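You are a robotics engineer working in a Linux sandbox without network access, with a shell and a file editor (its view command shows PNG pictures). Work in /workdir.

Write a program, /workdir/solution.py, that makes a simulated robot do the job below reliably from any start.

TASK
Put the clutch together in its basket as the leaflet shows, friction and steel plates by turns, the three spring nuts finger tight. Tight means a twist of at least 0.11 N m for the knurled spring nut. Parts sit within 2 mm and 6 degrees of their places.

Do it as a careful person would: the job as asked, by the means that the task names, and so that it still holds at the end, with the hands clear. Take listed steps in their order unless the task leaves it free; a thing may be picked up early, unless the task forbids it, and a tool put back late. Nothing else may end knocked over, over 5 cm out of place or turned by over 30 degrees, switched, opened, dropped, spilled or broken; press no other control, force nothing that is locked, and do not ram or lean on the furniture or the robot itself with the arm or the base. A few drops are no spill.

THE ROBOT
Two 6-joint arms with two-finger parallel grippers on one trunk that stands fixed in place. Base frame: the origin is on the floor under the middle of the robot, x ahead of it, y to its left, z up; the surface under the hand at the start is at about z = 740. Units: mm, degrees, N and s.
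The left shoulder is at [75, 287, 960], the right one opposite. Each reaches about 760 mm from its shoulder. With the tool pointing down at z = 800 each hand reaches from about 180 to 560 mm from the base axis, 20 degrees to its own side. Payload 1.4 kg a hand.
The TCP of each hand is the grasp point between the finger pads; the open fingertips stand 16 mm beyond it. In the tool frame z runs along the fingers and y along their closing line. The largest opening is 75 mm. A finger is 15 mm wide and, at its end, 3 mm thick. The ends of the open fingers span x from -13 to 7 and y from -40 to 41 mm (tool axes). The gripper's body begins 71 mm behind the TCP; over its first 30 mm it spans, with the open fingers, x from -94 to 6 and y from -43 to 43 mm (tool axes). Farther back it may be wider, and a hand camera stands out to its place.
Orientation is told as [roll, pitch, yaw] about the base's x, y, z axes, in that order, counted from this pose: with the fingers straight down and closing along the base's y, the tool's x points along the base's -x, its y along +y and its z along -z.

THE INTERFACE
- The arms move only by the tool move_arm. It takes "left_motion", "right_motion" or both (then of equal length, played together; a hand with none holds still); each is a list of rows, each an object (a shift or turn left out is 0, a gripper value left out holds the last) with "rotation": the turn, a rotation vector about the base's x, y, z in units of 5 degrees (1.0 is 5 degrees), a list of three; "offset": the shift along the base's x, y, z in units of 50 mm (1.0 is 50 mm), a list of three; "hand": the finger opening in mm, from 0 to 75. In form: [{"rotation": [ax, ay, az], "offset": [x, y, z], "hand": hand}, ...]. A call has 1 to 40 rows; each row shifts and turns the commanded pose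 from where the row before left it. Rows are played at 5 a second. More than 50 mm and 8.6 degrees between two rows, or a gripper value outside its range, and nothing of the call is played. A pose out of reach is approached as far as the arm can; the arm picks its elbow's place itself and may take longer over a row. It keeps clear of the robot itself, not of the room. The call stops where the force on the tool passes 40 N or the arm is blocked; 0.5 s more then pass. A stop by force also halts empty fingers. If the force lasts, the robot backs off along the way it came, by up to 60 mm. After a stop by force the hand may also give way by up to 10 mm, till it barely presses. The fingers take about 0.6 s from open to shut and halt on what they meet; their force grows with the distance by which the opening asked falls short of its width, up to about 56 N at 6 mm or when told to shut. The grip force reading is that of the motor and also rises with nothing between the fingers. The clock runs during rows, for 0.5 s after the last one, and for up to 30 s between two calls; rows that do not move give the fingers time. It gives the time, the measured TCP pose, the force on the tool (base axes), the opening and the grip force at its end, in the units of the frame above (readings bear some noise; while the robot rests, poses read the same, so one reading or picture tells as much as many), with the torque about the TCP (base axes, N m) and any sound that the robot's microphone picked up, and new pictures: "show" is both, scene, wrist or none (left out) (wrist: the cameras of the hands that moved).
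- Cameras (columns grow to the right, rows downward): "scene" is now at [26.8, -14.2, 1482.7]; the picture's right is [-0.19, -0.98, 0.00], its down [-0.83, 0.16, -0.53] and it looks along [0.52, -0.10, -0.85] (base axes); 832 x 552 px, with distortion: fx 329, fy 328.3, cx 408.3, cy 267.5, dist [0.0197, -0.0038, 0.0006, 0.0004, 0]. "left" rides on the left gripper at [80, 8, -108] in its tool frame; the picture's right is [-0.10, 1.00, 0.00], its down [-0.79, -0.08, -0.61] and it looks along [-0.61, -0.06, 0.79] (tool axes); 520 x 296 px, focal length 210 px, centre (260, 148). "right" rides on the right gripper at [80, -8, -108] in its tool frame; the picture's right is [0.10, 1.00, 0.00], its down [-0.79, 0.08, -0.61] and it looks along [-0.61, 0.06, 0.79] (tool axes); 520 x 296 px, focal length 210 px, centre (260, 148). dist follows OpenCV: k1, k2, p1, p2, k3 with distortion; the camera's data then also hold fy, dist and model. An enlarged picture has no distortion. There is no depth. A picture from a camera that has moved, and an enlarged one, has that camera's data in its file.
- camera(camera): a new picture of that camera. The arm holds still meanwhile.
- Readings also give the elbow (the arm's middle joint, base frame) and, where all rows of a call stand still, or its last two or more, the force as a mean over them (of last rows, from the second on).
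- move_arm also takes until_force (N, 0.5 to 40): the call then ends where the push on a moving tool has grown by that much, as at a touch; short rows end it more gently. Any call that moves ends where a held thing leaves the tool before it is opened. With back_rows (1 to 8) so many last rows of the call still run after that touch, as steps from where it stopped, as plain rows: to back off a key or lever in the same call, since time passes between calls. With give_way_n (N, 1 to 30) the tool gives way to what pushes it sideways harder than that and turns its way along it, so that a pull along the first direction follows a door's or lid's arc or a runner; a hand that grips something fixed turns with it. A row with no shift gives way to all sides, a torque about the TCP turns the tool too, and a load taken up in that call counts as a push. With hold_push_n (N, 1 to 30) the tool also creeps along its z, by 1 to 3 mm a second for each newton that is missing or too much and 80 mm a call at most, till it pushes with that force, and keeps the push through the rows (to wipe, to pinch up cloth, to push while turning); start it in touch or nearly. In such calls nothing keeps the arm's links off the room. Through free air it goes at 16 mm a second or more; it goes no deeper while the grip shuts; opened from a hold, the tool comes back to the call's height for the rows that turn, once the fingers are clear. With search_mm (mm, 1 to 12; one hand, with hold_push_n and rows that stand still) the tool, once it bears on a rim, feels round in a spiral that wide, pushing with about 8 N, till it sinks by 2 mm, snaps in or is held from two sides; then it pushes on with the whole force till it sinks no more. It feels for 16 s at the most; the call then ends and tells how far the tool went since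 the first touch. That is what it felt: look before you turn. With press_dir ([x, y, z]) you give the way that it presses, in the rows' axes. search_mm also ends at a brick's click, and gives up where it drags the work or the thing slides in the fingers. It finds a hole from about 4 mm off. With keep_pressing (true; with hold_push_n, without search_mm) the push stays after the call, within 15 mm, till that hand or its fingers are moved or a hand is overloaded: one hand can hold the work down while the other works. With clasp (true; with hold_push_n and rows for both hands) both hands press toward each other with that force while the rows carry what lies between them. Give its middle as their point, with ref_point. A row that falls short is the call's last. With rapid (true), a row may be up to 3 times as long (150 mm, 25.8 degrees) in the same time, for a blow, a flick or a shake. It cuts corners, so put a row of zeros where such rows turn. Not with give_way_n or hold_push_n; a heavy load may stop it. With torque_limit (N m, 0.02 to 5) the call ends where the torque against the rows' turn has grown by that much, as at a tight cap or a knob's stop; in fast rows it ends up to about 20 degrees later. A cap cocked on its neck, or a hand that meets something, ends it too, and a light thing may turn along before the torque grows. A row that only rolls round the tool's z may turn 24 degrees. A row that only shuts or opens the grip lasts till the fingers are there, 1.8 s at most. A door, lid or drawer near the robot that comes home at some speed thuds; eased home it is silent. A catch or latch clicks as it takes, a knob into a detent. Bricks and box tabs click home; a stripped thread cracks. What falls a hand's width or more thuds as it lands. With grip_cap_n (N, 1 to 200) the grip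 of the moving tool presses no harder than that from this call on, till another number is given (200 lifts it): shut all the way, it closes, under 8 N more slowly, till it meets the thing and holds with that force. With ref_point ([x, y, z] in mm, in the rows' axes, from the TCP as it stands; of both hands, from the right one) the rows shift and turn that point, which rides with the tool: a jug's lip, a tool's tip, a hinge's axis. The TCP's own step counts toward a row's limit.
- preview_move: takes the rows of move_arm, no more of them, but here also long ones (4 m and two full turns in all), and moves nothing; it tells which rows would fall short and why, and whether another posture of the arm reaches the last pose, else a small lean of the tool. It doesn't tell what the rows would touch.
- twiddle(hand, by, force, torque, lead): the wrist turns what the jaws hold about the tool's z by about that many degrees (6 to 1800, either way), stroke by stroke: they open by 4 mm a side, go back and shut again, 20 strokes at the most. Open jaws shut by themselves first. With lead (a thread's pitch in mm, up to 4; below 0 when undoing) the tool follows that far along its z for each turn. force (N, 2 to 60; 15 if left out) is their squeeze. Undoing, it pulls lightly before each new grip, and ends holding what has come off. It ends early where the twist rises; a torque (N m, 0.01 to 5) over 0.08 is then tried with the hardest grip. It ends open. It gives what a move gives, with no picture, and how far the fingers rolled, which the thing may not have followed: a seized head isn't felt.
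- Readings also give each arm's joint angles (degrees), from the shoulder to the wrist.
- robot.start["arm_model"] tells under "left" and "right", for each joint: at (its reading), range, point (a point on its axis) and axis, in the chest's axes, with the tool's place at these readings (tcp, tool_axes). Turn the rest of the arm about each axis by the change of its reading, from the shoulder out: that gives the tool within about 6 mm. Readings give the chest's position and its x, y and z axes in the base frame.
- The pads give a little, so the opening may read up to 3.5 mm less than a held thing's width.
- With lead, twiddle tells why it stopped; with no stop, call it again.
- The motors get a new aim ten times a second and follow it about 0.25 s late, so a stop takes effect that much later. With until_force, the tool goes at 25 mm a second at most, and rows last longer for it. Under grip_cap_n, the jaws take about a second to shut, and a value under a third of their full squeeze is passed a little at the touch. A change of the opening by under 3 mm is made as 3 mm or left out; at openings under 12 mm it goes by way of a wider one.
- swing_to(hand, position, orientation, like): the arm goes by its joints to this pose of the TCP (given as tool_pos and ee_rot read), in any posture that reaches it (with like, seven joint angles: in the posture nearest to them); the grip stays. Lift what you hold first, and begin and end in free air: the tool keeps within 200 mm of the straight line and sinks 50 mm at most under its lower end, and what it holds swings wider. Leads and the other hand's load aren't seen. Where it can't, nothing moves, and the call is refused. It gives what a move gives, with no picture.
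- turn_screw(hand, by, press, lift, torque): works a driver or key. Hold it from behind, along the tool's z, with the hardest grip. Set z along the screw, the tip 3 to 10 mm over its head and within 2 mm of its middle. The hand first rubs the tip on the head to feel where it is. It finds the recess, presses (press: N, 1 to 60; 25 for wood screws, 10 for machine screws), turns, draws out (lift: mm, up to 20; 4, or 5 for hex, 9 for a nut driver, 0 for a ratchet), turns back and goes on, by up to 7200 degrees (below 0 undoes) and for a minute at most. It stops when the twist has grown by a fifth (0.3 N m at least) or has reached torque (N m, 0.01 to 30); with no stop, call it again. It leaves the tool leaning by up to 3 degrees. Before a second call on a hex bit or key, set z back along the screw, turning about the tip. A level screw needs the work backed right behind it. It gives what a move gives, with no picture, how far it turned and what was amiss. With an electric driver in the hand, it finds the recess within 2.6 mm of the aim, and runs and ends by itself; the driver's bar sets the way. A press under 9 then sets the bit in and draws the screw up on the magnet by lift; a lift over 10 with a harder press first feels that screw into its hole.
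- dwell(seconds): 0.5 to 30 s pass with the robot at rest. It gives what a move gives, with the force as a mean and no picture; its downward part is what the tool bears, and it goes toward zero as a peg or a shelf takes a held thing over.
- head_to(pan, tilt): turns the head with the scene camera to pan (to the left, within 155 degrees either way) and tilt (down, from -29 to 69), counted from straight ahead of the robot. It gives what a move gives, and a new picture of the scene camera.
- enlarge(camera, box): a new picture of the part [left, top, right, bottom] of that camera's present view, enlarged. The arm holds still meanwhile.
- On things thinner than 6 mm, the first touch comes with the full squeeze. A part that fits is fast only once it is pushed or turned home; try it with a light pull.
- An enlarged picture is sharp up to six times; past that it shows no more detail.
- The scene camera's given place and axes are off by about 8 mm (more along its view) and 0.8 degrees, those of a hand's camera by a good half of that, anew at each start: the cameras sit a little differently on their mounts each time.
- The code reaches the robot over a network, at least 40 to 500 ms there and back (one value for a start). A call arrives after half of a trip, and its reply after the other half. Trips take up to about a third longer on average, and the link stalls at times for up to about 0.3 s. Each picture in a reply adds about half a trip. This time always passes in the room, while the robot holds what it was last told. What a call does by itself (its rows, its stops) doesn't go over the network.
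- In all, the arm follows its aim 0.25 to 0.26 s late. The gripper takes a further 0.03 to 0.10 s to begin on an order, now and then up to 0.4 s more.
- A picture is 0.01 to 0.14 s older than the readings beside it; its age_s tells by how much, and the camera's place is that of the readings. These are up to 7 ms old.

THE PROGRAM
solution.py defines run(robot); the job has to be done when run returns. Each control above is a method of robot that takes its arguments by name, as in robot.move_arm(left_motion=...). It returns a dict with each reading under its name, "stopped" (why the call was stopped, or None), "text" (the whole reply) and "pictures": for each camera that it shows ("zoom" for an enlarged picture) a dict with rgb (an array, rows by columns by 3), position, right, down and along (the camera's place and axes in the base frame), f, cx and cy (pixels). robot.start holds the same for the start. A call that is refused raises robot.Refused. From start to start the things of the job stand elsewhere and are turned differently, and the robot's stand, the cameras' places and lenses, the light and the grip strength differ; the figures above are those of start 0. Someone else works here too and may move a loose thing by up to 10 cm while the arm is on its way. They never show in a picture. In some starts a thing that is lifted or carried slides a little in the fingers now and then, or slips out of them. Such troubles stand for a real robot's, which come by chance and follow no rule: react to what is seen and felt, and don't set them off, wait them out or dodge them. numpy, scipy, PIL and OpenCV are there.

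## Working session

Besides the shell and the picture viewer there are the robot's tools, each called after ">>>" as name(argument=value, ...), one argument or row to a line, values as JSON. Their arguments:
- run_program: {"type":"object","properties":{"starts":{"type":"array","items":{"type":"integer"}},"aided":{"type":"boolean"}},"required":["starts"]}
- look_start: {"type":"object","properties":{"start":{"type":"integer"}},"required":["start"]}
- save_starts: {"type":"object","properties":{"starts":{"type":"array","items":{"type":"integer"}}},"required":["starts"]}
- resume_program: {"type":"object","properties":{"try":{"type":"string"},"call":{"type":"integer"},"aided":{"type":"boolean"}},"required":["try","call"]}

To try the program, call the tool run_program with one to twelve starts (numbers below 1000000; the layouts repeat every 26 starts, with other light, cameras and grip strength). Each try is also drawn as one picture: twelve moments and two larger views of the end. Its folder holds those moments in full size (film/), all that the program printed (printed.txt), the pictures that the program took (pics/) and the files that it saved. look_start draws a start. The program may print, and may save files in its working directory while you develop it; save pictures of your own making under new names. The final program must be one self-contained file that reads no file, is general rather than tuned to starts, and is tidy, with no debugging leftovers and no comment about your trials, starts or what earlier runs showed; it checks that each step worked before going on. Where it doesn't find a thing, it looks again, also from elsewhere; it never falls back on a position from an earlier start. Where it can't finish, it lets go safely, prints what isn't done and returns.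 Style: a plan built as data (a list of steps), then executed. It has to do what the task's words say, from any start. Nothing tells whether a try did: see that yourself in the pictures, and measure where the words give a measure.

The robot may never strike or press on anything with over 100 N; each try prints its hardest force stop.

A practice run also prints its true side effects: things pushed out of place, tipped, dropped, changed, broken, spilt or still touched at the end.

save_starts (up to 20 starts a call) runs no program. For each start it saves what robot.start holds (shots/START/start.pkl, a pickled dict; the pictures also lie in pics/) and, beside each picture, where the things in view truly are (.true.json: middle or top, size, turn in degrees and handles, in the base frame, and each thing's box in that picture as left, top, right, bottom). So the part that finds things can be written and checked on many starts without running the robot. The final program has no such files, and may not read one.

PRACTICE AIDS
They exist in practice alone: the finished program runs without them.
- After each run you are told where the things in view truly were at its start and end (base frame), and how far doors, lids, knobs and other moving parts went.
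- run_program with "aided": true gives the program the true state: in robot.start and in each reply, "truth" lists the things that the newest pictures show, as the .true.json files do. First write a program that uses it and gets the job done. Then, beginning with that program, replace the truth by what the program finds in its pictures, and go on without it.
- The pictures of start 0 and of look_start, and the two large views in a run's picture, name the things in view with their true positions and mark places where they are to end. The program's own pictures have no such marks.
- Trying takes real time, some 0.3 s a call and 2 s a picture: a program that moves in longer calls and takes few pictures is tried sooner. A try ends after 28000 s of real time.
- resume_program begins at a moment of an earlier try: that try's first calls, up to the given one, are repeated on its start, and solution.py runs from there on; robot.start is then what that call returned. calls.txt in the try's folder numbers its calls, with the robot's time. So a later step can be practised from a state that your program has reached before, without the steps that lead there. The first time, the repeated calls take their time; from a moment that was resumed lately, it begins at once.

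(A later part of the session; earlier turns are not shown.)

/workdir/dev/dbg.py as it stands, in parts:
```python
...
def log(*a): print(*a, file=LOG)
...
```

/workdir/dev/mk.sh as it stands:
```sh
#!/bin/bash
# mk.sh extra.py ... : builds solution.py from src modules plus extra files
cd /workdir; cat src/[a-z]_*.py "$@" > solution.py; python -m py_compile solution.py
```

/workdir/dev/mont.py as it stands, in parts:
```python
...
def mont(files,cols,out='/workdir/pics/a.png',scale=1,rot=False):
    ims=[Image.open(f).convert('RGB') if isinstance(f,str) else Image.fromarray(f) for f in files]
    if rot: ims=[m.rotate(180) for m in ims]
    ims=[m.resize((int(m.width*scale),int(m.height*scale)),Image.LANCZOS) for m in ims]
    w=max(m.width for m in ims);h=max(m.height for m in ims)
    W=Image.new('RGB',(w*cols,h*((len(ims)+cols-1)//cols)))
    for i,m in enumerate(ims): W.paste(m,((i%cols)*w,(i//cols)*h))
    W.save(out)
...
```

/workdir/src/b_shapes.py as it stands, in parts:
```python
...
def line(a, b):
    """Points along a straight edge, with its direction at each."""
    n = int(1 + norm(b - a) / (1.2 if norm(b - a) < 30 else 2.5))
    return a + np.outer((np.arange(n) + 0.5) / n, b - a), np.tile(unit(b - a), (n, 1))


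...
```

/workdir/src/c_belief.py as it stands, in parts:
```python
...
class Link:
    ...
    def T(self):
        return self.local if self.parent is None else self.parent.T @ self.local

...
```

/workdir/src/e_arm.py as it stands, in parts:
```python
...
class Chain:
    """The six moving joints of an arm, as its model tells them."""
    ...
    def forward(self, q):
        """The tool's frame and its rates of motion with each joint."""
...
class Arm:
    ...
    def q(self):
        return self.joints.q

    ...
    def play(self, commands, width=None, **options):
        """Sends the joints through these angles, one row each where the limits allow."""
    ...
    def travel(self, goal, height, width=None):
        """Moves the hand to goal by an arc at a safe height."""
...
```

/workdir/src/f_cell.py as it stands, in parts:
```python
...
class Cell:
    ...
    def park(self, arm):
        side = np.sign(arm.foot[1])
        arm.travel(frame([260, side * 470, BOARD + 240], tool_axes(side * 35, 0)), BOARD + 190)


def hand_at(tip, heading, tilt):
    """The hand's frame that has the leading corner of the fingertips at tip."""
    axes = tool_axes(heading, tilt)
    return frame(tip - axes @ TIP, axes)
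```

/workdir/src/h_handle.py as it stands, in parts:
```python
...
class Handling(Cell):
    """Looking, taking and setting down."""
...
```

```bash
cd /workdir; grep -v -e trim runs/012_start0/log.txt | cut -c1-200 | head -70
```

```text
fit 1 0.66 z 0.9 0.2s basket 0.66 n345 [-1.07 10.28  0.3  -0.5  -0.02 -0.54]
fit 2 0.60 z 0.7 0.1s hub 0.60 n314 [-0.52  0.97 -1.14  0.07 -0.05  0.11]
fit 3 0.62 z 1.5 0.1s friction plate 0.62 n361 [-0.83  0.9   0.95 -0.12  0.14 -0.31]
fit 4 0.60 z 0.4 0.1s steel plate 0.60 n307 [ 0.8  -0.44  0.27  0.04 -0.05 -0.05]
fit 5 0.62 z 1.2 0.1s friction plate 0.62 n365 [-0.54  0.87  0.18 -0.12  0.04 -0.17]
fit 6 0.60 z 0.6 0.1s steel plate 0.60 n306 [ 1.13 -0.36  0.29  0.   -0.05 -0.05]
fit 7 0.60 z 1.2 0.1s friction plate 0.60 n360 [-0.07  0.47  0.14 -0.16  0.06 -0.06]
fit 8 0.62 z 0.9 0.1s pressure plate 0.62 n414 [ 1.47  0.15 -0.05 -0.11 -0.06  0.04]
fit 9 0.65 z 0.6 0.1s spring 0.65 n139 [ 0.56  0.85 -0.44  0.06 -0.03  0.02]
fit 10 0.62 z 0.4 0.1s spring 0.62 n139 [ 0.56  0.58 -0.3   0.01  0.01  0.  ]
fit 11 0.60 z 0.3 0.1s spring 0.60 n139 [ 0.46  0.26 -0.1  -0.   -0.01  0.01]
fit 12 0.62 z 0.4 0.1s nut 0.62 n134 [ 0.56  0.33 -0.29 -0.01 -0.   -0.  ]
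fit 13 0.65 z 0.3 0.1s nut 0.65 n128 [ 0.63  0.08 -0.13 -0.   -0.   -0.  ]
fit 14 0.67 z 0.4 0.1s nut 0.67 n127 [ 0.79  0.   -0.06  0.   -0.01  0.  ]
fit 15 0.74 z 2.4 0.1s fingers 0.74 n154 [ 3.1   3.11  9.66 -0.25  0.07  0.1 ]
fit 16 0.41 z 1.6 0.2s basket 0.41 n360 [-17.99  28.59   8.6   -5.05  -2.18  -1.12]
fit 17 0.51 z 1.9 0.1s basket 0.51 n313 [ 0.76 -0.76 -4.99  0.17  0.43 -0.35]
fit 18 0.51 z 0.5 0.1s basket 0.51 n293 [ 0.47  0.13 -0.89 -0.03  0.09  0.23]
fit 19 0.76 z 0.8 0.1s fingers 0.76 n154 [ 0.19  3.02 -0.55  0.07 -0.15  0.12]
fit 20 0.50 z 0.9 0.2s basket 0.50 n371 [ 4.75  7.77  3.62 -2.09  0.1   1.82]
fit 21 0.53 z 1.0 0.1s basket 0.53 n312 [ 0.49  1.66  0.64  0.03 -0.28  0.01]
fit 22 0.54 z 1.2 0.1s basket 0.54 n280 [ 1.43  1.33 -1.66  0.34 -0.25  0.32]
===== hub left 1.8586196955460692 0 tilt 41.0 35.3
fit 23 0.40 z 2.0 0.1s hub 0.40 n317 [ 4.74 -0.38 -2.09  0.22  0.36  0.21]
fit 24 0.40 z 1.2 0.1s hub 0.40 n319 [ 4.75 -0.39 -2.11  0.27  0.38  0.2 ]
fit 25 0.39 z 0.9 0.1s hub 0.39 n315 [ 1.19  0.1  -0.34  0.03  0.08  0.05]
fit 26 0.39 z 0.4 0.1s hub 0.39 n315 [ 1.19  0.11 -0.36  0.03  0.08  0.04]
MISHAP the hub is not seen where it was None
{'name': 'clutch hub', 'centre': [619.0, 114.0, 775.0], 'size': [106.0, 106.0, 51.0], 'yaw': 101.0, 'tilt': 0, 'foot_top_z': [749.0, 800.0]}
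===== hub left 1.8694620562980422 0 tilt 41.0 67.0
fit 27 0.40 z 1.2 0.1s hub 0.40 n321 [ 3.71  0.24 -0.96  0.13  0.13  0.26]
fit 28 0.38 z 0.6 0.1s hub 0.38 n319 [ 0.64  0.16  0.59 -0.06  0.01  0.05]
fit 29 0.38 z 0.3 0.1s hub 0.38 n319 [ 0.64  0.16  0.6  -0.07  0.01  0.05]
MISHAP the hub is not seen where it was None
{'name': 'clutch hub', 'centre': [619.0, 114.0, 775.0], 'size': [106.0, 106.0, 51.0], 'yaw': 101.0, 'tilt': 0, 'foot_top_z': [749.0, 800.0]}
===== hub left 1.869831398250812 0 tilt 41.0 81.5
fit 30 0.39 z 0.9 0.1s hub 0.39 n329 [ 2.59  0.14 -0.03  0.09 -0.08  0.11]
fit 31 0.39 z 0.6 0.1s hub 0.39 n329 [ 2.6   0.14 -0.03  0.09 -0.08  0.11]
MISHAP the hub is not seen where it was None
{'name': 'clutch hub', 'centre': [619.0, 114.0, 775.0], 'size': [106.0, 106.0, 51.0], 'yaw': 101.0, 'tilt': 0, 'foot_top_z': [749.0, 800.0]}
===== friction plate left 2.417969902119494 15.0 tilt 28.0 93.6
fit 32 0.54 z 0.7 0.1s friction plate 0.54 n346 [ 1.09 -0.76 -0.46  0.16  0.08  0.01]
fit 33 0.53 z 1.2 0.1s friction plate 0.53 n312 [ 1.48  0.28  0.06  0.06  0.   -0.06]
fit 34 0.51 z 0.8 0.1s friction plate 0.51 n316 [ 0.01  0.61 -0.09 -0.02  0.03  0.02]
fit 35 0.50 z 0.7 0.1s friction plate 0.50 n300 [ 0.26 -0.31  0.34  0.01  0.03 -0.08]
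fit 36 0.57 z 0.7 0.1s friction plate 0.57 n288 [-0.31  0.05  0.59  0.02 -0.54  0.18]
in hand [-0.09 -0.33 -0.35  0.31  0.14  0.37] 18.0
fit 37 0.52 z 0.7 0.0s friction plate 0.52 n288 [-0.09 -0.07 -0.01  0.03 -0.04  0.09]
fit 38 0.42 z 4.6 0.1s basket 0.42 n229 [ 5.6   7.8   2.88 -0.21  0.09  0.4 ]
fit 39 0.51 z 0.8 0.0s friction plate 0.51 n290 [-0.08 -0.04  0.13  0.06 -0.03  0.03]
fit 40 0.43 z 2.0 0.1s basket 0.43 n213 [-0.09 -0.77  1.65  0.   -0.21 -0.12]
fit 41 0.53 z 0.5 0.0s friction plate 0.53 n290 [-0.02  0.03  0.08 -0.11 -0.01  0.02]
fit 42 0.44 z 0.6 0.1s basket 0.44 n229 [ 0.1   0.04 -0.16  0.15 -0.13  0.02]
fit 43 0.52 z 0.4 0.0s friction plate 0.52 n291 [-0.02 -0.04  0.06 -0.01 -0.09 -0.  ]
fit 44 0.45 z 1.0 0.0s basket 0.45 n208 [ 0.11 -0.59  0.33  0.05  0.07 -0.1 ]
aligned True [-0.52  0.07 23.32  0.11 -0.08 -0.67]
fit 45 0.53 z 0.2 0.1s friction plate 0.53 n272 [0.05 0.08 0.04 0.07 0.11 0.08]
fit 46 0.47 z 0.6 0.1s basket 0.47 n226 [ 0.67 -0.32  0.73  0.11  0.06  0.1 ]
lowered [-0.58  0.57 18.67  0.13 -0.14 -0.04] [-4.1, 3.1, 4.4]
fit 47 0.64 z 0.8 0.0s basket 0.64 n293 [-0.02  0.   -0.16 -0.03  0.05 -0.02]
fit 48 0.62 z 2.2 0.1s friction plate 0.62 n339 [-0.98 -5.91 -9.96 -1.83 -0.45  0.52]
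RESULT friction plate [-0.06  0.91 16.5   1.02  1.66 -0.18] [([564.0, -49.0, 809.0], -150.0, 2)]
fit 49 0.54 z 2.2 0.1s basket 0.52 n234 [-0.69  2.24 -0.89 -0.03 -0.09  0.13] friction plate 0.55 n323 [-0.21  2.86 -2.2  -0.02 -0.05  0.21]
fit 50 0.53 z 1.9 0.1s basket 0.51 n233 [ 0.16 -2.27  0.05  0.25  0.02  0.02] friction plate 0.55 n274 [ 0.21 -2.07  0.09  0.2  -0.    0.04]
fit 51 0.53 z 1.2 0.1s basket 0.51 n234 [-0.1   0.68 -0.45 -0.   -0.03  0.01] friction plate 0.55 n279 [-0.04  0.7  -0.52 -0.05 -0.03  0.  ]
fit 52 0.66 z 0.4 0.0s basket 0.66 n293 [-0.01 -0.01 -0.06 -0.02  0.    0.02]
fit 53 0.65 z 1.3 0.1s friction plate 0.65 n196 [ 0.26  4.76  7.5  -0.39  0.06 -0.05]
RESULT friction plate [-0.04 -0.19 -3.91  0.01  0.38 -0.05] [([565.0, -51.0, 787.0], -150.0, 0)]
===== steel plate right 5.669454365209969 18.0 tilt 50.0 168.6
fit 54 0.67 z 1.5 0.1s steel plate 0.67 n290 [-2.72  2.43 -0.78 -0.14  0.07 -0.51]
```

```bash
cd /workdir && grep -n -B9 -A3 -e STOPPED -e 'lowered \[ 0.72' runs/012_start4/log.txt | cut -c1-190
```

```text
76-    trim [ 3.01 -0.61  3.42 -0.07 -0.76 -0.24]
77-    trim [ 0.79 -0.45  3.17 -0.32 -0.25  0.3 ]
78-    trim [ 1.11 -0.79  1.09 -0.12 -0.27 -0.02]
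79-fit 45 0.55 z 1.1 0.1s friction plate 0.55 n312 [ 0.57  0.62 -0.22  0.07 -0.    0.06]
80-fit 46 0.56 z 0.8 0.1s friction plate 0.56 n307 [-0.24 -0.31 -0.4   0.05 -0.06  0.07]
81-    trim [-2.06  0.19 -4.05  0.12  0.52 -0.06]
82-fit 47 0.54 z 1.2 0.1s friction plate 0.54 n302 [ 0.21  0.81  0.14 -0.05 -0.    0.01]
83-fit 48 0.59 z 1.1 0.1s friction plate 0.59 n296 [-0.48  0.3   0.84 -0.21 -0.4   0.07]
84-in hand [-0.65 -0.54 -0.61 -0.03  0.73  0.51] 18.0
85:STOPPED stopped in row 3 (left hand): the held thing left the tool; the commanded pose is now the measured one
86-fit 49 0.04 z 0.4 0.0s friction plate 0.04 n314 [ 0.04 -0.03 -0.01 -0.08 -0.02  0.  ]
87-fit 50 0.04 z 1.1 0.1s friction plate 0.04 n317 [ 0.02 -2.1   0.03  2.39 -0.64 -0.14]
88-MISHAP the friction plate is not seen in the hand stopped in row 3 (left hand): the held thing left the tool; the commanded pose is now the measured one
--
106-fit 60 0.53 z 1.5 0.1s basket 0.54 n162 [-0.83  0.8   0.03  0.06 -0.1   0.03] hub 0.52 n120 [-0.81  0.79  0.09  0.   -0.11  0.01]
107-    trim [-0.64  0.33 -1.35  0.05  0.21 -0.42]
108-    trim [-0.18  0.65 -1.13  0.27  0.04 -0.57]
109-    trim [ 0.31 -0.    1.52  0.13 -0.07 -0.56]
110-fit 61 0.53 z 0.3 0.0s friction plate 0.53 n258 [-0.01 -0.02  0.06  0.01  0.04  0.04]
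111-fit 62 0.51 z 0.9 0.1s basket 0.52 n150 [ 0.12  0.49  0.19 -0.02 -0.03 -0.03] hub 0.48 n101 [ 0.16  0.49  0.17 -0.04 -0.03 -0.05]
112-aligned True [-0.23  0.42 19.98  0.21 -0.23  0.18]
113-fit 63 0.54 z 0.3 0.1s friction plate 0.54 n257 [-0.09 -0.09  0.06 -0.05 -0.1   0.02]
114-fit 64 0.52 z 0.6 0.1s basket 0.54 n154 [ 0.22 -0.96 -0.02  0.05  0.04 -0.1 ] hub 0.48 n109 [ 0.3  -0.96 -0.01  0.04  0.04 -0.1 ]
115:lowered [ 0.72 -2.65 21.6  -0.5  -0.55 -0.2 ] [-4.4, 3.2, 1.4]
116-fit 65 0.54 z 0.8 0.0s basket 0.54 n284 [ 0.02 -0.01 -0.04 -0.05 -0.03 -0.  ]
117-fit 66 0.57 z 3.5 0.1s friction plate 0.57 n358 [  1.86  -7.57 -11.66   1.26   1.34  -0.52]
118-RESULT friction plate [ 0.25 -1.97 18.87 -1.71 -0.86 -0.21] [([565.0, -102.0, 809.0], -150.0, 2)]
--
140-fit 78 0.59 z 2.4 0.1s basket 0.59 n201 [-0.93 -1.83  0.12  0.09 -0.23  0.11] hub 0.60 n177 [-0.92 -1.81  0.17  0.09 -0.22  0.13] friction plate 0.60 n251 [-0.93 -1.79  0.23  0.08 -0.26 
141-===== steel plate right 34.65007045586021 18.0 tilt 35.0 213.2
142-fit 79 0.72 z 0.6 0.1s steel plate 0.72 n290 [-0.65  0.52 -0.31 -0.1   0.07  0.02]
143-fit 80 0.75 z 1.2 0.1s steel plate 0.75 n265 [-0.91 -0.59 -0.76 -0.08  0.08  0.06]
144-    trim [-2.02 -0.12 -0.1   0.05 -0.25  0.18]
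145-    trim [ 1.02 -0.15  0.47  0.05 -1.07  0.17]
146-    trim [-1.63 -0.13 -0.79  0.03 -0.45  0.18]
147-fit 81 0.76 z 0.6 0.1s steel plate 0.76 n260 [ 0.04  0.17 -0.36  0.08 -0.04  0.02]
148-fit 82 0.76 z 0.6 0.1s steel plate 0.76 n255 [-0.03 -0.17  0.29 -0.07  0.01  0.07]
149:STOPPED stopped in row 5 (right hand): the held thing left the tool; the commanded pose is now the measured one
150-fit 83 0.12 z 3.6 0.1s steel plate 0.12 n264 [ 0.2   3.54  0.38  2.45 -0.78  1.19]
151-fit 84 0.63 z 6.1 0.1s steel plate 0.63 n192 [  0.77 -10.76  -1.08  24.49   3.12   1.4 ]
152-in hand [ 6.73  0.05  9.39 -0.5  24.34 -0.44] 0.0
```

```bash
cd /workdir && cat > dev/x3.py <<'E'
def run(robot):
    cell = Handling(robot); L, R = cell.arms
    cell.park(R)
    L.travel(hand_at(np.array([560, 20, 900.]), -10, 40), 900)
    out = []
    def note(tag, c):
        r = L.reading
        out.append((tag, c.copy(), L.q.copy(), np.r_[r['left_contact_force'], r['left_moment']], L.chain.forward(L.q)[1], np.array(r['left_joint angles'])[Chain.USED]))
    c = L.q + L.bias
    for j, span, st in ((0, .7, .05), (1, 2.0, .1), (2, 1.2, .08), (3, 1.8, .12), (4, 1.4, .1)):
        c = L.q + L.bias; c0 = c[j]
        for d in np.r_[np.arange(0, span, st), np.arange(span, -span, -st), np.arange(-span, 0, st)]:
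            c[j] = c0 + d; L.play([c]); note(j, c)
    pickle.dump(out, open('stairs.pkl', 'wb'))
    log(robot.preview_move(left_motion=[{'offset': [0, 0, .1]}])['text'])
E
dev/mk.sh dev/dbg.py dev/x3.py
```

```text
(no output)
```

>>> run_program(
  starts=[0],
)

```text
start 0: the program ran to its end; ended at 329 s after 318 calls; force stops 0; side effects: none; picture: runs/013_start0/film.png
truly, at the start (base frame, mm): clutch hub middle [619.0, 114.0, 775.0], turned 101.0 degrees; friction plate middle [580.0, 255.0, 760.0], turned -90.0 degrees; steel clutch plate middle [580.0, -205.0, 759.0], turned -90.0 degrees; friction plate middle [415.0, 255.0, 760.0], turned -90.0 degrees; steel clutch plate middle [580.0, -355.0, 759.0], turned -90.0 degrees; friction plate middle [415.0, 105.0, 760.0], turned -90.0 degrees; pressure plate middle [353.0, -403.0, 759.0], turned -170.0 degrees; clutch spring middle [420.0, -109.0, 759.0], turned 171.0 degrees; clutch spring middle [441.0, -174.0, 759.0], turned -63.0 degrees; clutch spring middle [489.0, -236.0, 759.0], turned -149.0 degrees; knurled spring nut middle [352.0, -96.0, 755.0], turned 162.0 degrees; knurled spring nut middle [360.0, -204.0, 755.0], turned -100.0 degrees; knurled spring nut middle [335.0, -296.0, 755.0], turned -109.0 degrees; clutch parts board middle [495.0, -50.0, 749.0], turned -90.0 degrees; clutch basket middle [565.0, -50.0, 778.0], turned -90.0 degrees
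truly, at the end (base frame, mm): clutch hub middle [619.0, 114.0, 775.0], turned 101.0 degrees; friction plate middle [580.0, 255.0, 760.0], turned -90.0 degrees; steel clutch plate middle [580.0, -205.0, 759.0], turned -90.0 degrees; friction plate middle [415.0, 255.0, 760.0], turned -90.0 degrees; steel clutch plate middle [580.0, -355.0, 759.0], turned -90.0 degrees; friction plate middle [415.0, 105.0, 760.0], turned -90.0 degrees; pressure plate middle [353.0, -403.0, 759.0], turned -170.0 degrees; clutch spring middle [420.0, -109.0, 759.0], turned 171.0 degrees; clutch spring middle [441.0, -174.0, 759.0], turned -63.0 degrees; clutch spring middle [489.0, -236.0, 759.0], turned -149.0 degrees; knurled spring nut middle [352.0, -96.0, 755.0], turned 162.0 degrees; knurled spring nut middle [360.0, -204.0, 755.0], turned -100.0 degrees; knurled spring nut middle [335.0, -296.0, 755.0], turned -109.0 degrees; clutch basket middle [565.0, -50.0, 778.0], turned -90.0 degrees; clutch parts board middle [495.0, -50.0, 749.0], turned -90.0 degrees; leaflet middle [787.0, -190.0, 873.0], turned -93.0 degrees
```

```bash
cd /workdir && cat runs/013_start0/log.txt | head -5; cat > dev/plot.py <<'E'
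import numpy as np,cv2
def plot(series,size=(460,300),title=''):
    W,H=size;im=np.full((H,W,3),255,'u1')
    xs=np.concatenate([np.asarray(s[0],float) for s in series]);ys=np.concatenate([np.asarray(s[1],float) for s in series])
    x0,x1,y0,y1=xs.min(),xs.max()+1e-9,ys.min(),ys.max()+1e-9
    f=lambda x,y:(int(40+(x-x0)/(x1-x0)*(W-50)),int(H-20-(y-y0)/(y1-y0)*(H-40)))
    if y0<0<y1: cv2.line(im,f(x0,0),f(x1,0),(200,200,200))
    if x0<0<x1: cv2.line(im,f(0,y0),f(0,y1),(200,200,200))
    for k,s in enumerate(series):
        col=[(200,0,0),(0,140,0),(0,0,220),(200,120,0),(150,0,150),(0,150,150)][k%6];P=[f(x,y) for x,y in zip(s[0],s[1])]
        for p in P: cv2.circle(im,p,2,col,-1)
        if len(s)<3: cv2.polylines(im,[np.array(P)],False,col,1)
    for t,p in((f'{y1:.2f}',(0,25)),(f'{y0:.2f}',(0,H-20)),(f'{x0:.2f}',(35,H-4)),(f'{x1:.2f}',(W-50,H-4)),(title,(90,14))): cv2.putText(im,t,p,0,.42,(0,0,0))
    return im
E
python - <<'E'
import sys;sys.path.insert(0,'dev')
from plot import *;from mont import mont;import pickle
out=pickle.load(open('runs/013_start0/stairs.pkl','rb'));A=[];B=[];C=[]
for j in range(5):
    o=[x for x in out if x[0]==j];c=np.array([x[1] for x in o]);q=np.array([x[2] for x in o])
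    tau=np.array([x[4].T@np.r_[x[3][:3]/1000*180/np.pi,x[3][3:]] for x in o])
    A.append(plot([(c[:,j]-q[0,j],q[:,j]-q[0,j])],(380,300),f'q{j+1} vs cmd'))
    B.append(plot([((c-q)[:,j],tau[:,j])],(380,300),'tau vs cmd-q'))
    C.append(plot([(np.arange(len(q)),q[:,k]-q[0,k]) for k in range(6) if k!=j],(380,300),'others'))
    print(j,np.polyfit(np.radians((c-q)[:,j]),tau[:,j],1))
mont(A+B+C,5)
E
```

```text
every row is in reach
0 [-20.12771296  -0.08321692]
1 [-14.28181073   0.1758206 ]
2 [-140.54172825   -0.2243746 ]
3 [8.53374451 0.07420188]
4 [-6.02531607 -0.04969526]
```

View /workdir/pics/a.png

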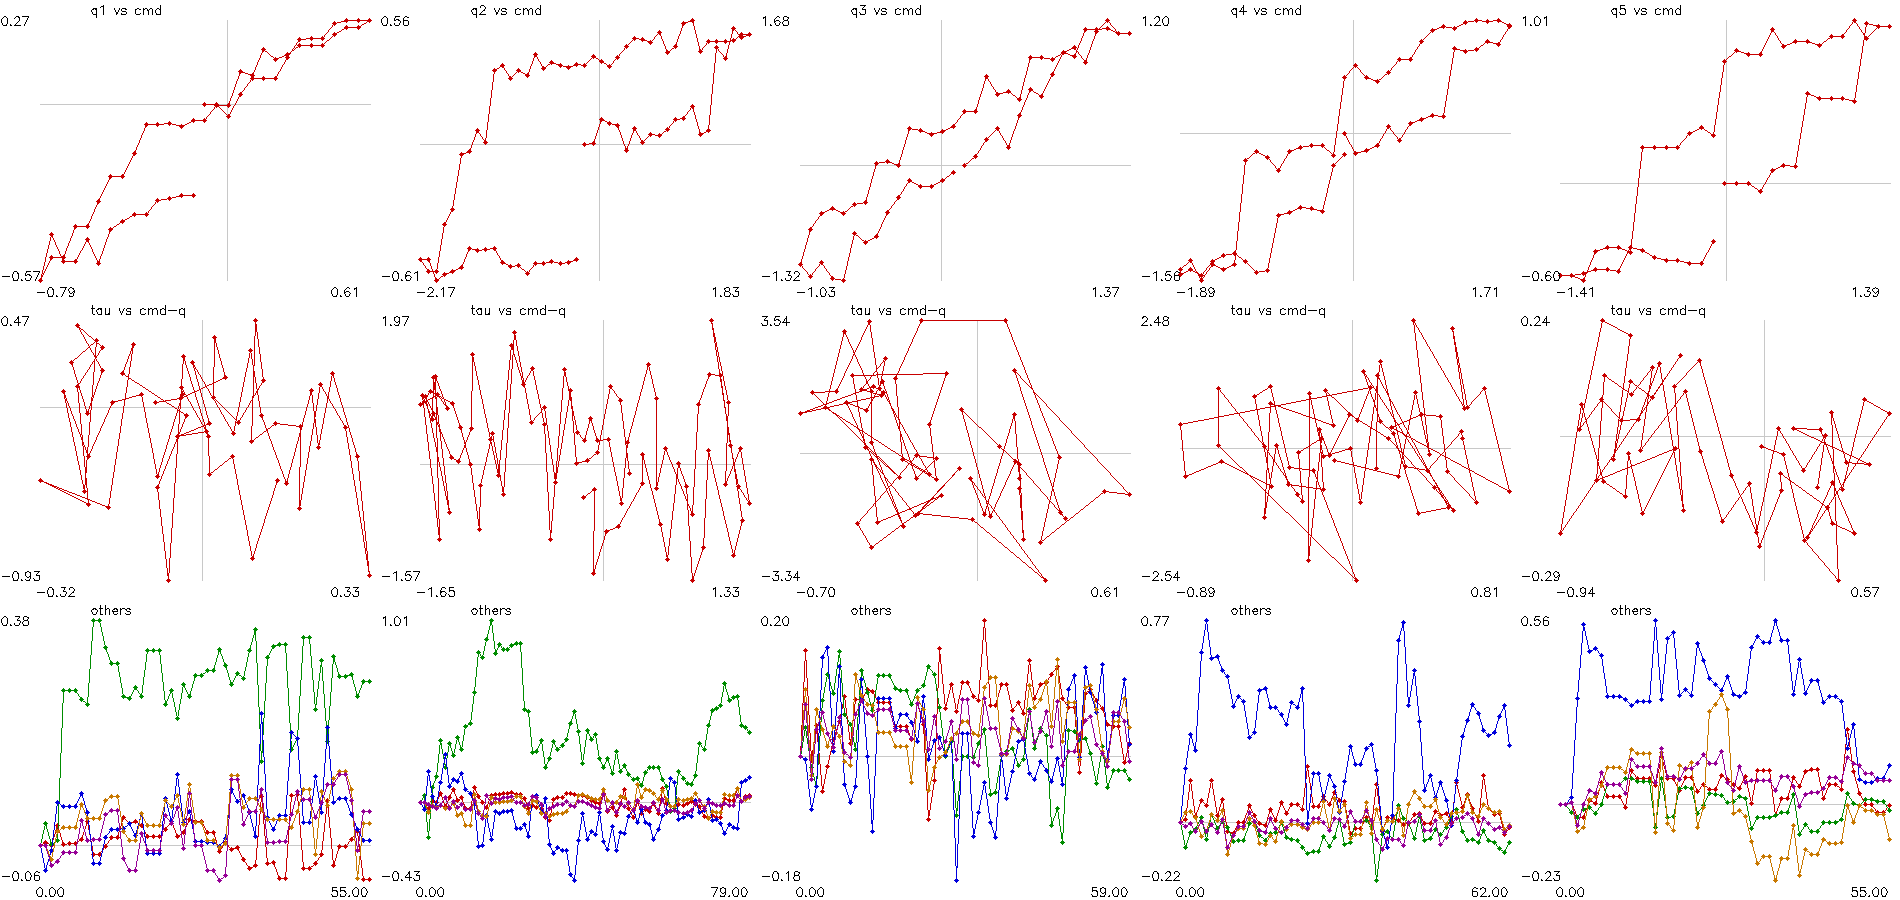

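```bash
cd /workdir; ls; ls src dev; wc -l src/*; cat src/a_geometry.py src/b_shapes.py
```

```text
__pycache__
dev
dump.py
pics
runs
shots
solution.py
src
start0
dev:
arm1.py
arm2.py
arm3.py
arm4.pkl
base.py
dbg.py
e1.py
e2.py
e3.py
e4.py
e5.py
env.py
feas.py
fing.py
fit.py
gear.py
kin.py
m2.py
meas0.py
meas1.py
mk.sh
mont.py
off.py
plot.py
shape.py
t1.py
x1.py
x2.py
x3.py

src:
a_geometry.py
b_shapes.py
c_belief.py
d_vision.py
e_arm.py
f_cell.py
g_plan.py
h_handle.py
   94 src/a_geometry.py
  204 src/b_shapes.py
   82 src/c_belief.py
  188 src/d_vision.py
  188 src/e_arm.py
   68 src/f_cell.py
   87 src/g_plan.py
  100 src/h_handle.py
 1011 total
"""Puts the clutch together: hub, friction and steel plates by turns, pressure plate, springs, nuts.

Outlines of the parts are fitted to the pictures. Each fit feeds one joint estimate of where the parts lie and of how
the arms and cameras differ from their readings, and the hands are steered by that estimate.
Lengths are in mm and angles in degrees. A frame is a 4 x 4 matrix; a motion is six numbers, a shift and a turn.
"""
import collections
import functools
import itertools
import math

import cv2
import numpy as np
from numpy.linalg import inv, norm

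DEG = math.pi / 180
UP = np.array([0.0, 0.0, 1.0])


# ---------------------------------------------------------------------------------------------------------- geometry

def unit(v):
    return v / (norm(v, axis=-1, keepdims=True) + 1e-12)


def wrap(angle, period=360.0):
    return (angle + period / 2) % period - period / 2


def polar(r, angle, z=0.0):
    return np.array([r * math.cos(angle * DEG), r * math.sin(angle * DEG), z])


def bearing(v):
    return math.atan2(v[1], v[0]) / DEG


def rotation(turn):
    return cv2.Rodrigues(np.asarray(turn, float) * DEG)[0]


def frame(place=(0, 0, 0), axes=np.eye(3)):
    T = np.eye(4)
    T[:3, :3], T[:3, 3] = axes, place
    return T


def upright(place=(0, 0, 0), yaw=0.0):
    return frame(place, rotation(UP * yaw))


def put(T, points):
    return np.asarray(points, float) @ T[:3, :3].T + T[:3, 3]


def moved(T, motion):
    return frame(T[:3, 3] + motion[:3], rotation(motion[3:]) @ T[:3, :3])


def raised(T, height):
    return frame(T[:3, 3] + UP * height, T[:3, :3])


def gap(A, B):
    """The motion that takes frame A to frame B."""
    return np.r_[B[:3, 3] - A[:3, 3], cv2.Rodrigues(B[:3, :3] @ A[:3, :3].T)[0].ravel() / DEG]


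def lean(T):
    return math.acos(np.clip(T[2, 2], -1, 1)) / DEG


def yaw_of(T):
    return bearing([T[0, 0] + T[1, 1], T[1, 0] - T[0, 1]])


def carried(rates, lever):
    """From the rates of motion of a frame, those of a point that rides on it at this lever."""
    return np.vstack([rates[:3] + np.cross(rates[3:].T, lever).T * DEG, rates[3:]])


def turned(axes, rates):
    return np.vstack([axes @ rates[:3], axes @ rates[3:]])


def tool_axes(heading, tilt, roll=0.0):
    """The tool's axes when it leans out by tilt toward heading."""
    return rotation(UP * heading) @ rotation([0, -tilt, 0]) @ rotation([roll, 0, 0]) @ np.diag([-1.0, 1, -1])


def tool_angles(axes):
    R = axes @ np.diag([-1.0, 1, -1])
    return [bearing([R[2, 2], R[2, 1]]), -math.asin(R[2, 0]) / DEG, bearing(R[:, 0])]


# ------------------------------------------------------------------------------------------------------------ shapes

class Round:
    """An upright cylinder; with cut, a round hole."""

    def __init__(self, r, z0, z1, at=(0, 0, 0), cut=False):
        self.r, self.z0, self.z1, self.at, self.cut = r, z0, z1, np.array(at, float), cut

    def covers(self, x, y):
        return (x - self.at[0]) ** 2 + (y - self.at[1]) ** 2 < self.r ** 2

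    def edges(self):
        n = int(20 + 3.2 * self.r)
        a = (np.arange(n) + 0.37) * 2 * math.pi / n
        out, along = np.c_[np.cos(a), np.sin(a), 0 * a], np.c_[-np.sin(a), np.cos(a), 0 * a]
        return [(self.at + self.r * out + z * UP, along) for z in (self.z0, self.z1)]


class Toothed(Round):
    """A round piece that hides things, but has no outline that can be fitted."""

    def edges(self):
        return []


class Bar:
    """A box that runs outward at an angle; with cut, a slot."""

    def __init__(self, angle, r0, r1, width, z0, z1, cut=False, aside=0.0):
        self.u, self.v, self.aside = polar(1, angle), polar(1, angle + 90), aside
        self.r0, self.r1, self.half, self.z0, self.z1, self.cut = r0, r1, width / 2, z0, z1, cut

    def covers(self, x, y):
        u, v = x * self.u[0] + y * self.u[1], x * self.v[0] + y * self.v[1]
        return (u > self.r0) & (u < self.r1) & (np.abs(v - self.aside) < self.half)

    def edges(self):
        c = [r * self.u + (self.aside + side * self.half) * self.v
             for r, side in ((self.r0, -1), (self.r1, -1), (self.r1, 1), (self.r0, 1))]
        level = [line(c[i] + z * UP, c[i - 1] + z * UP) for i in range(4) for z in (self.z0, self.z1)]
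        return level + [line(p + self.z0 * UP, p + self.z1 * UP) for p in c]


def line(a, b):
    """Points along a straight edge, with its direction at each."""
    n = int(1 + norm(b - a) / (1.2 if norm(b - a) < 30 else 2.5))
    return a + np.outer((np.arange(n) + 0.5) / n, b - a), np.tile(unit(b - a), (n, 1))


def jambs(angle, r, width, z0, z1):
    """The two upright edges where a slot cuts a round wall."""
    feet = [polar(math.sqrt(r * r - width * width / 4), angle) + polar(s * width / 2, angle + 90) for s in (-1, 1)]
    return [line(p + z0 * UP, p + z1 * UP) for p in feet]


class Shape:
    """A part built of solids and cuts, standing on z = 0: its edges, and what it hides."""
    CELL, MARGINS = 0.25, (0.5, 1.5, 3.0, 6.0)

    def __init__(self, solids, more_edges=()):
        self.solids = solids
        points, along = (np.vstack(a) for a in zip(*[e for s in solids for e in s.edges()], *more_edges))
        across = unit(np.cross(along, np.where(np.abs(along[:, 2:]) > 0.5, [1.0, 0, 0], UP)))
        a = (np.arange(12)[:, None] + 0.5) * math.pi / 6
        around = across[:, None] * np.cos(a) + np.cross(along, across)[:, None] * np.sin(a)
        full = self.inside(points[:, None] + 0.2 * around)
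        real = np.isin(full.sum(1), (2, 3, 4, 8, 9, 10))
        self.edges = points[real], along[real], unit((around * ~full[..., None]).sum(1))[real]
        self.size = np.abs(points[real, :2]).max() + 1 + self.MARGINS[-1]
        self.height = points[real, 2].max()
        grid = np.arange(-self.size, self.size, self.CELL) + self.CELL / 2
        x, y = np.meshgrid(grid, grid, indexing='ij')
        self.low, self.high = np.full(x.shape, 1e3, 'f4'), np.full(x.shape, -1e3, 'f4')
        for s in solids:
            m = s.covers(x, y)
            if s.cut:
                self.high[m] = np.minimum(self.high[m], s.z0)
            else:
                self.high[m], self.low[m] = np.maximum(self.high[m], s.z1), np.minimum(self.low[m], s.z0)
        self.high[self.high <= self.low] = -1e3
        discs = [cv2.getStructuringElement(cv2.MORPH_ELLIPSE, (int(2 * m / self.CELL) + 1,) * 2) for m in self.MARGINS]
        self.roofs = np.array([cv2.dilate(self.high, disc) + m for disc, m in zip(discs, self.MARGINS)])

    def cell(self, c):
        return np.clip(((c + self.size) / self.CELL).astype(int), 0, len(self.low) - 1)

    def clearance(self, points):
        """The widest of the margins by which all these points can come down past the shape; 0 for none."""
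        free = (points[:, 2] > self.roofs[:, self.cell(points[:, 0]), self.cell(points[:, 1])]).all(1)
        return max(np.array(self.MARGINS)[free], default=0.0)

    def inside(self, points):
        full = np.zeros(points.shape[:-1], bool)
        for s in self.solids:
            m = s.covers(points[..., 0], points[..., 1]) & (points[..., 2] > s.z0) & (points[..., 2] < s.z1)
            full = full & ~m if s.cut else full | m
        return full

    def outline(self, eye):
        """Edge points with their directions and open sides, the flanks of round pieces as seen from eye included."""
        points, outward = [np.zeros((0, 3))], [np.zeros((0, 3))]
        for s in self.solids:
            if type(s) is Round and not s.cut and s.z1 - s.z0 > 2.5:
                d = (eye - s.at)[:2]
                for side in (-1, 1):
                    out = polar(1, bearing(d) + side * math.acos(min(1, s.r / norm(d))) / DEG)
                    points.append(line(s.at + s.r * out + s.z0 * UP, s.at + s.r * out + s.z1 * UP)[0])
                    outward.append(0 * points[-1] + out)
        points, outward = np.vstack(points), np.vstack(outward)
        real = self.inside(points - 0.2 * outward) & ~self.inside(points + 0.2 * outward)
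        return [np.vstack([a, b[real]]) for a, b in zip(self.edges, (points, 0 * points + UP, outward))]

    def hides(self, points, eye):
        """Which of the points the shape hides from eye, both in its own frame."""
        box = [-self.size, -self.size, -0.1], [self.size, self.size, self.height]
        hidden, k, (x, y, z) = march(points, eye, box, 0.9)
        i, j = self.cell(x), self.cell(y)
        hidden[k] = ((z > self.low[i, j]) & (z < self.high[i, j])).any(1)
        return hidden


def march(points, eye, box, step):
    """Samples the rays from the points to eye inside a box: a cleared flag per ray, those that enter, the samples."""
    way = unit(eye - points) + 1e-9
    a, b = (box[0] - points) / way, (box[1] - points) / way
    t0, t1 = np.maximum(np.minimum(a, b).max(1), 0.3), np.minimum(np.maximum(a, b).min(1), norm(eye - points, axis=1))
    k = np.flatnonzero(t1 > t0)
    t = np.minimum(t0[k, None] + np.arange(0, (t1 - t0)[k].max(initial=step), step), t1[k, None]).astype('f4')
    return np.zeros(len(points), bool), k, [points[k, c, None].astype('f4') + t * way[k, c, None].astype('f4') for c in range(3)]


class Fingers:
    """The two fingers in the tool frame, given by sections from the root to the tip."""
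    Z, FRONT, BACK, INNER, OUTER = (-59, -11, 16), 7.0, (-74.7, -28.2, -5.1), (4.5, 0.6, 0.0), (27.3, 7.65, 2.9)

    def __init__(self):
        self.width = 75.0

    def corner(self, z, side, back, outer):
        x = np.interp(z, self.Z, self.BACK) if back else self.FRONT
        return np.array([x, side * (self.width / 2 + np.interp(z, self.Z, self.OUTER if outer else self.INNER)), z])

    def outline(self, eye):
        edges = []
        for side in (-1, 1):
            edges.append(line(self.corner(16, side, False, False), self.corner(16, side, False, True)))
            for z0, z1 in ((16, -11), (-11, -35)):
                edges.append(line(self.corner(z0, side, False, True), self.corner(z1, side, False, True)))
                edges.append(line(*[self.corner(z, side, side * eye[1] < self.width / 2, False) for z in (z0, z1)]))
        points, along = (np.vstack(a) for a in zip(*edges))
        return points, along, 0 * points

    @classmethod
    @functools.lru_cache(maxsize=None)
    def skin(cls, width):
        """Points all over the fingers at an opening, and over the gripper's front and its camera."""
        points = list(itertools.product((7, -45, -94), np.arange(-60, 61, 8), (-60, -80, -100)))
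        points += itertools.product((66, 80, 94), (-22, -11, 0, 11, 22), (-122, -108, -97))
        for z in np.r_[np.arange(16, -11, -1.5), np.arange(-11, -60, -4)]:
            back, inner, outer = (np.interp(z, cls.Z, a) for a in (cls.BACK, cls.INNER, cls.OUTER))
            ys = width / 2 + np.linspace(inner, outer, int(2 + (outer - inner) / 3))
            points += itertools.product(np.linspace(back, cls.FRONT, 7), np.r_[ys, -ys], [z])
        return np.array(points, float)

    def inside(self, x, y, z, margin):
        y = np.abs(y) - self.width / 2
        finger = ((x > np.interp(z, self.Z, self.BACK) - margin) & (z < 16 + margin)
                  & (y > np.interp(z, self.Z, self.INNER) - margin) & (y < np.interp(z, self.Z, self.OUTER) + margin))
        return (x < self.FRONT + margin) & (finger | (z < self.Z[0]))

    def hides(self, points, eye):
        hidden, k, samples = march(points, eye, ([-95, -66, -150], [8, 66, 17]), 1.5)
        hidden[k] = self.inside(*samples, 0.7).any(1)
        return hidden


SIX, THREE = range(30, 390, 60), (0, 120, 240)
STUD_CIRCLE = 22.5

SHAPES = {
    'basket': Shape(
        [Round(60.15, 36, 59.1), Round(55, 36, 59.1, cut=True)]
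        + [Bar(a, 50, 65, w, z0, z1, cut=True) for a in SIX for w, z0, z1 in ((13.2, 36, 57.2), (15.4, 57.2, 59.1))]
        + [Bar(0, -68, 68, 136, 0, 11.4), Toothed(68, 22, 32.3), Round(60.1, 32.4, 36), Round(7, 36, 50.4), Round(5.4, 50.4, 52)]
        + [Bar(a + 60, 5, 9.8, 4.1, 36, 47.1) for a in THREE],
        [e for a in SIX for r in (55, 60.15) for e in jambs(a, r, 13.2, 36, 57.2)]),
    'hub': Shape(
        [Round(37, 4, 17), Round(36.05, 17, 18.25), Round(29.45, 4, 18.25, cut=True)]
        + [Bar(a, 33.05, 40, w, z0, z1, cut=True) for a in SIX for w, z0, z1 in ((9.1, 4, 17), (10.8, 17, 18.25))]
        + [Round(53, 0, 4), Round(14, 4, 11), Round(7.4, 0, 11, cut=True)]
        + [Bar(a + 60, 5, 10.25, 4.8, 0, 11, cut=True) for a in THREE]
        + [Round(r, z0, z1, polar(STUD_CIRCLE, a)) for a in THREE for r, z0, z1 in ((4.5, 4, 38.3), (2.9, 38.3, 50.3))],
        [e for a in SIX for e in jambs(a, 37, 9.1, 4, 17)]),
    'friction plate': Shape([Round(54, 0, 3.2), Round(41.5, 0, 3.2, cut=True)] + [Bar(a, 50, 59.9, 12.1, 0.6, 2.5) for a in SIX]),
    'steel plate': Shape([Round(54, 0, 1.9), Round(37.75, 0, 1.9, cut=True)] + [Bar(a, 33.75, 40, 8.15, 0, 1.9) for a in SIX]),
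    'pressure plate': Shape(
        [Round(53.5, 0, 4.1), Round(52.3, 4.1, 6.2), Round(49.1, 4.1, 6.2, cut=True), Round(7.95, 4.1, 19.2)]
        + [Round(5.05, 0, 4.1, polar(STUD_CIRCLE, a), cut=True) for a in THREE] + [Bar(a + 60, 5, 51, 3, 4.1, 6.15) for a in THREE]),
    'rails': Shape([Bar(90, -58, 58, 6, 0, 9, aside=x) for x in (-20, 20)]),
    'spring': Shape([Round(7.5, 0, 20), Round(5.3, 0, 20, cut=True)]),
    'nut': Shape([Round(9, 0, 13), Round(3.5, 0, 13, cut=True)]),
}
```

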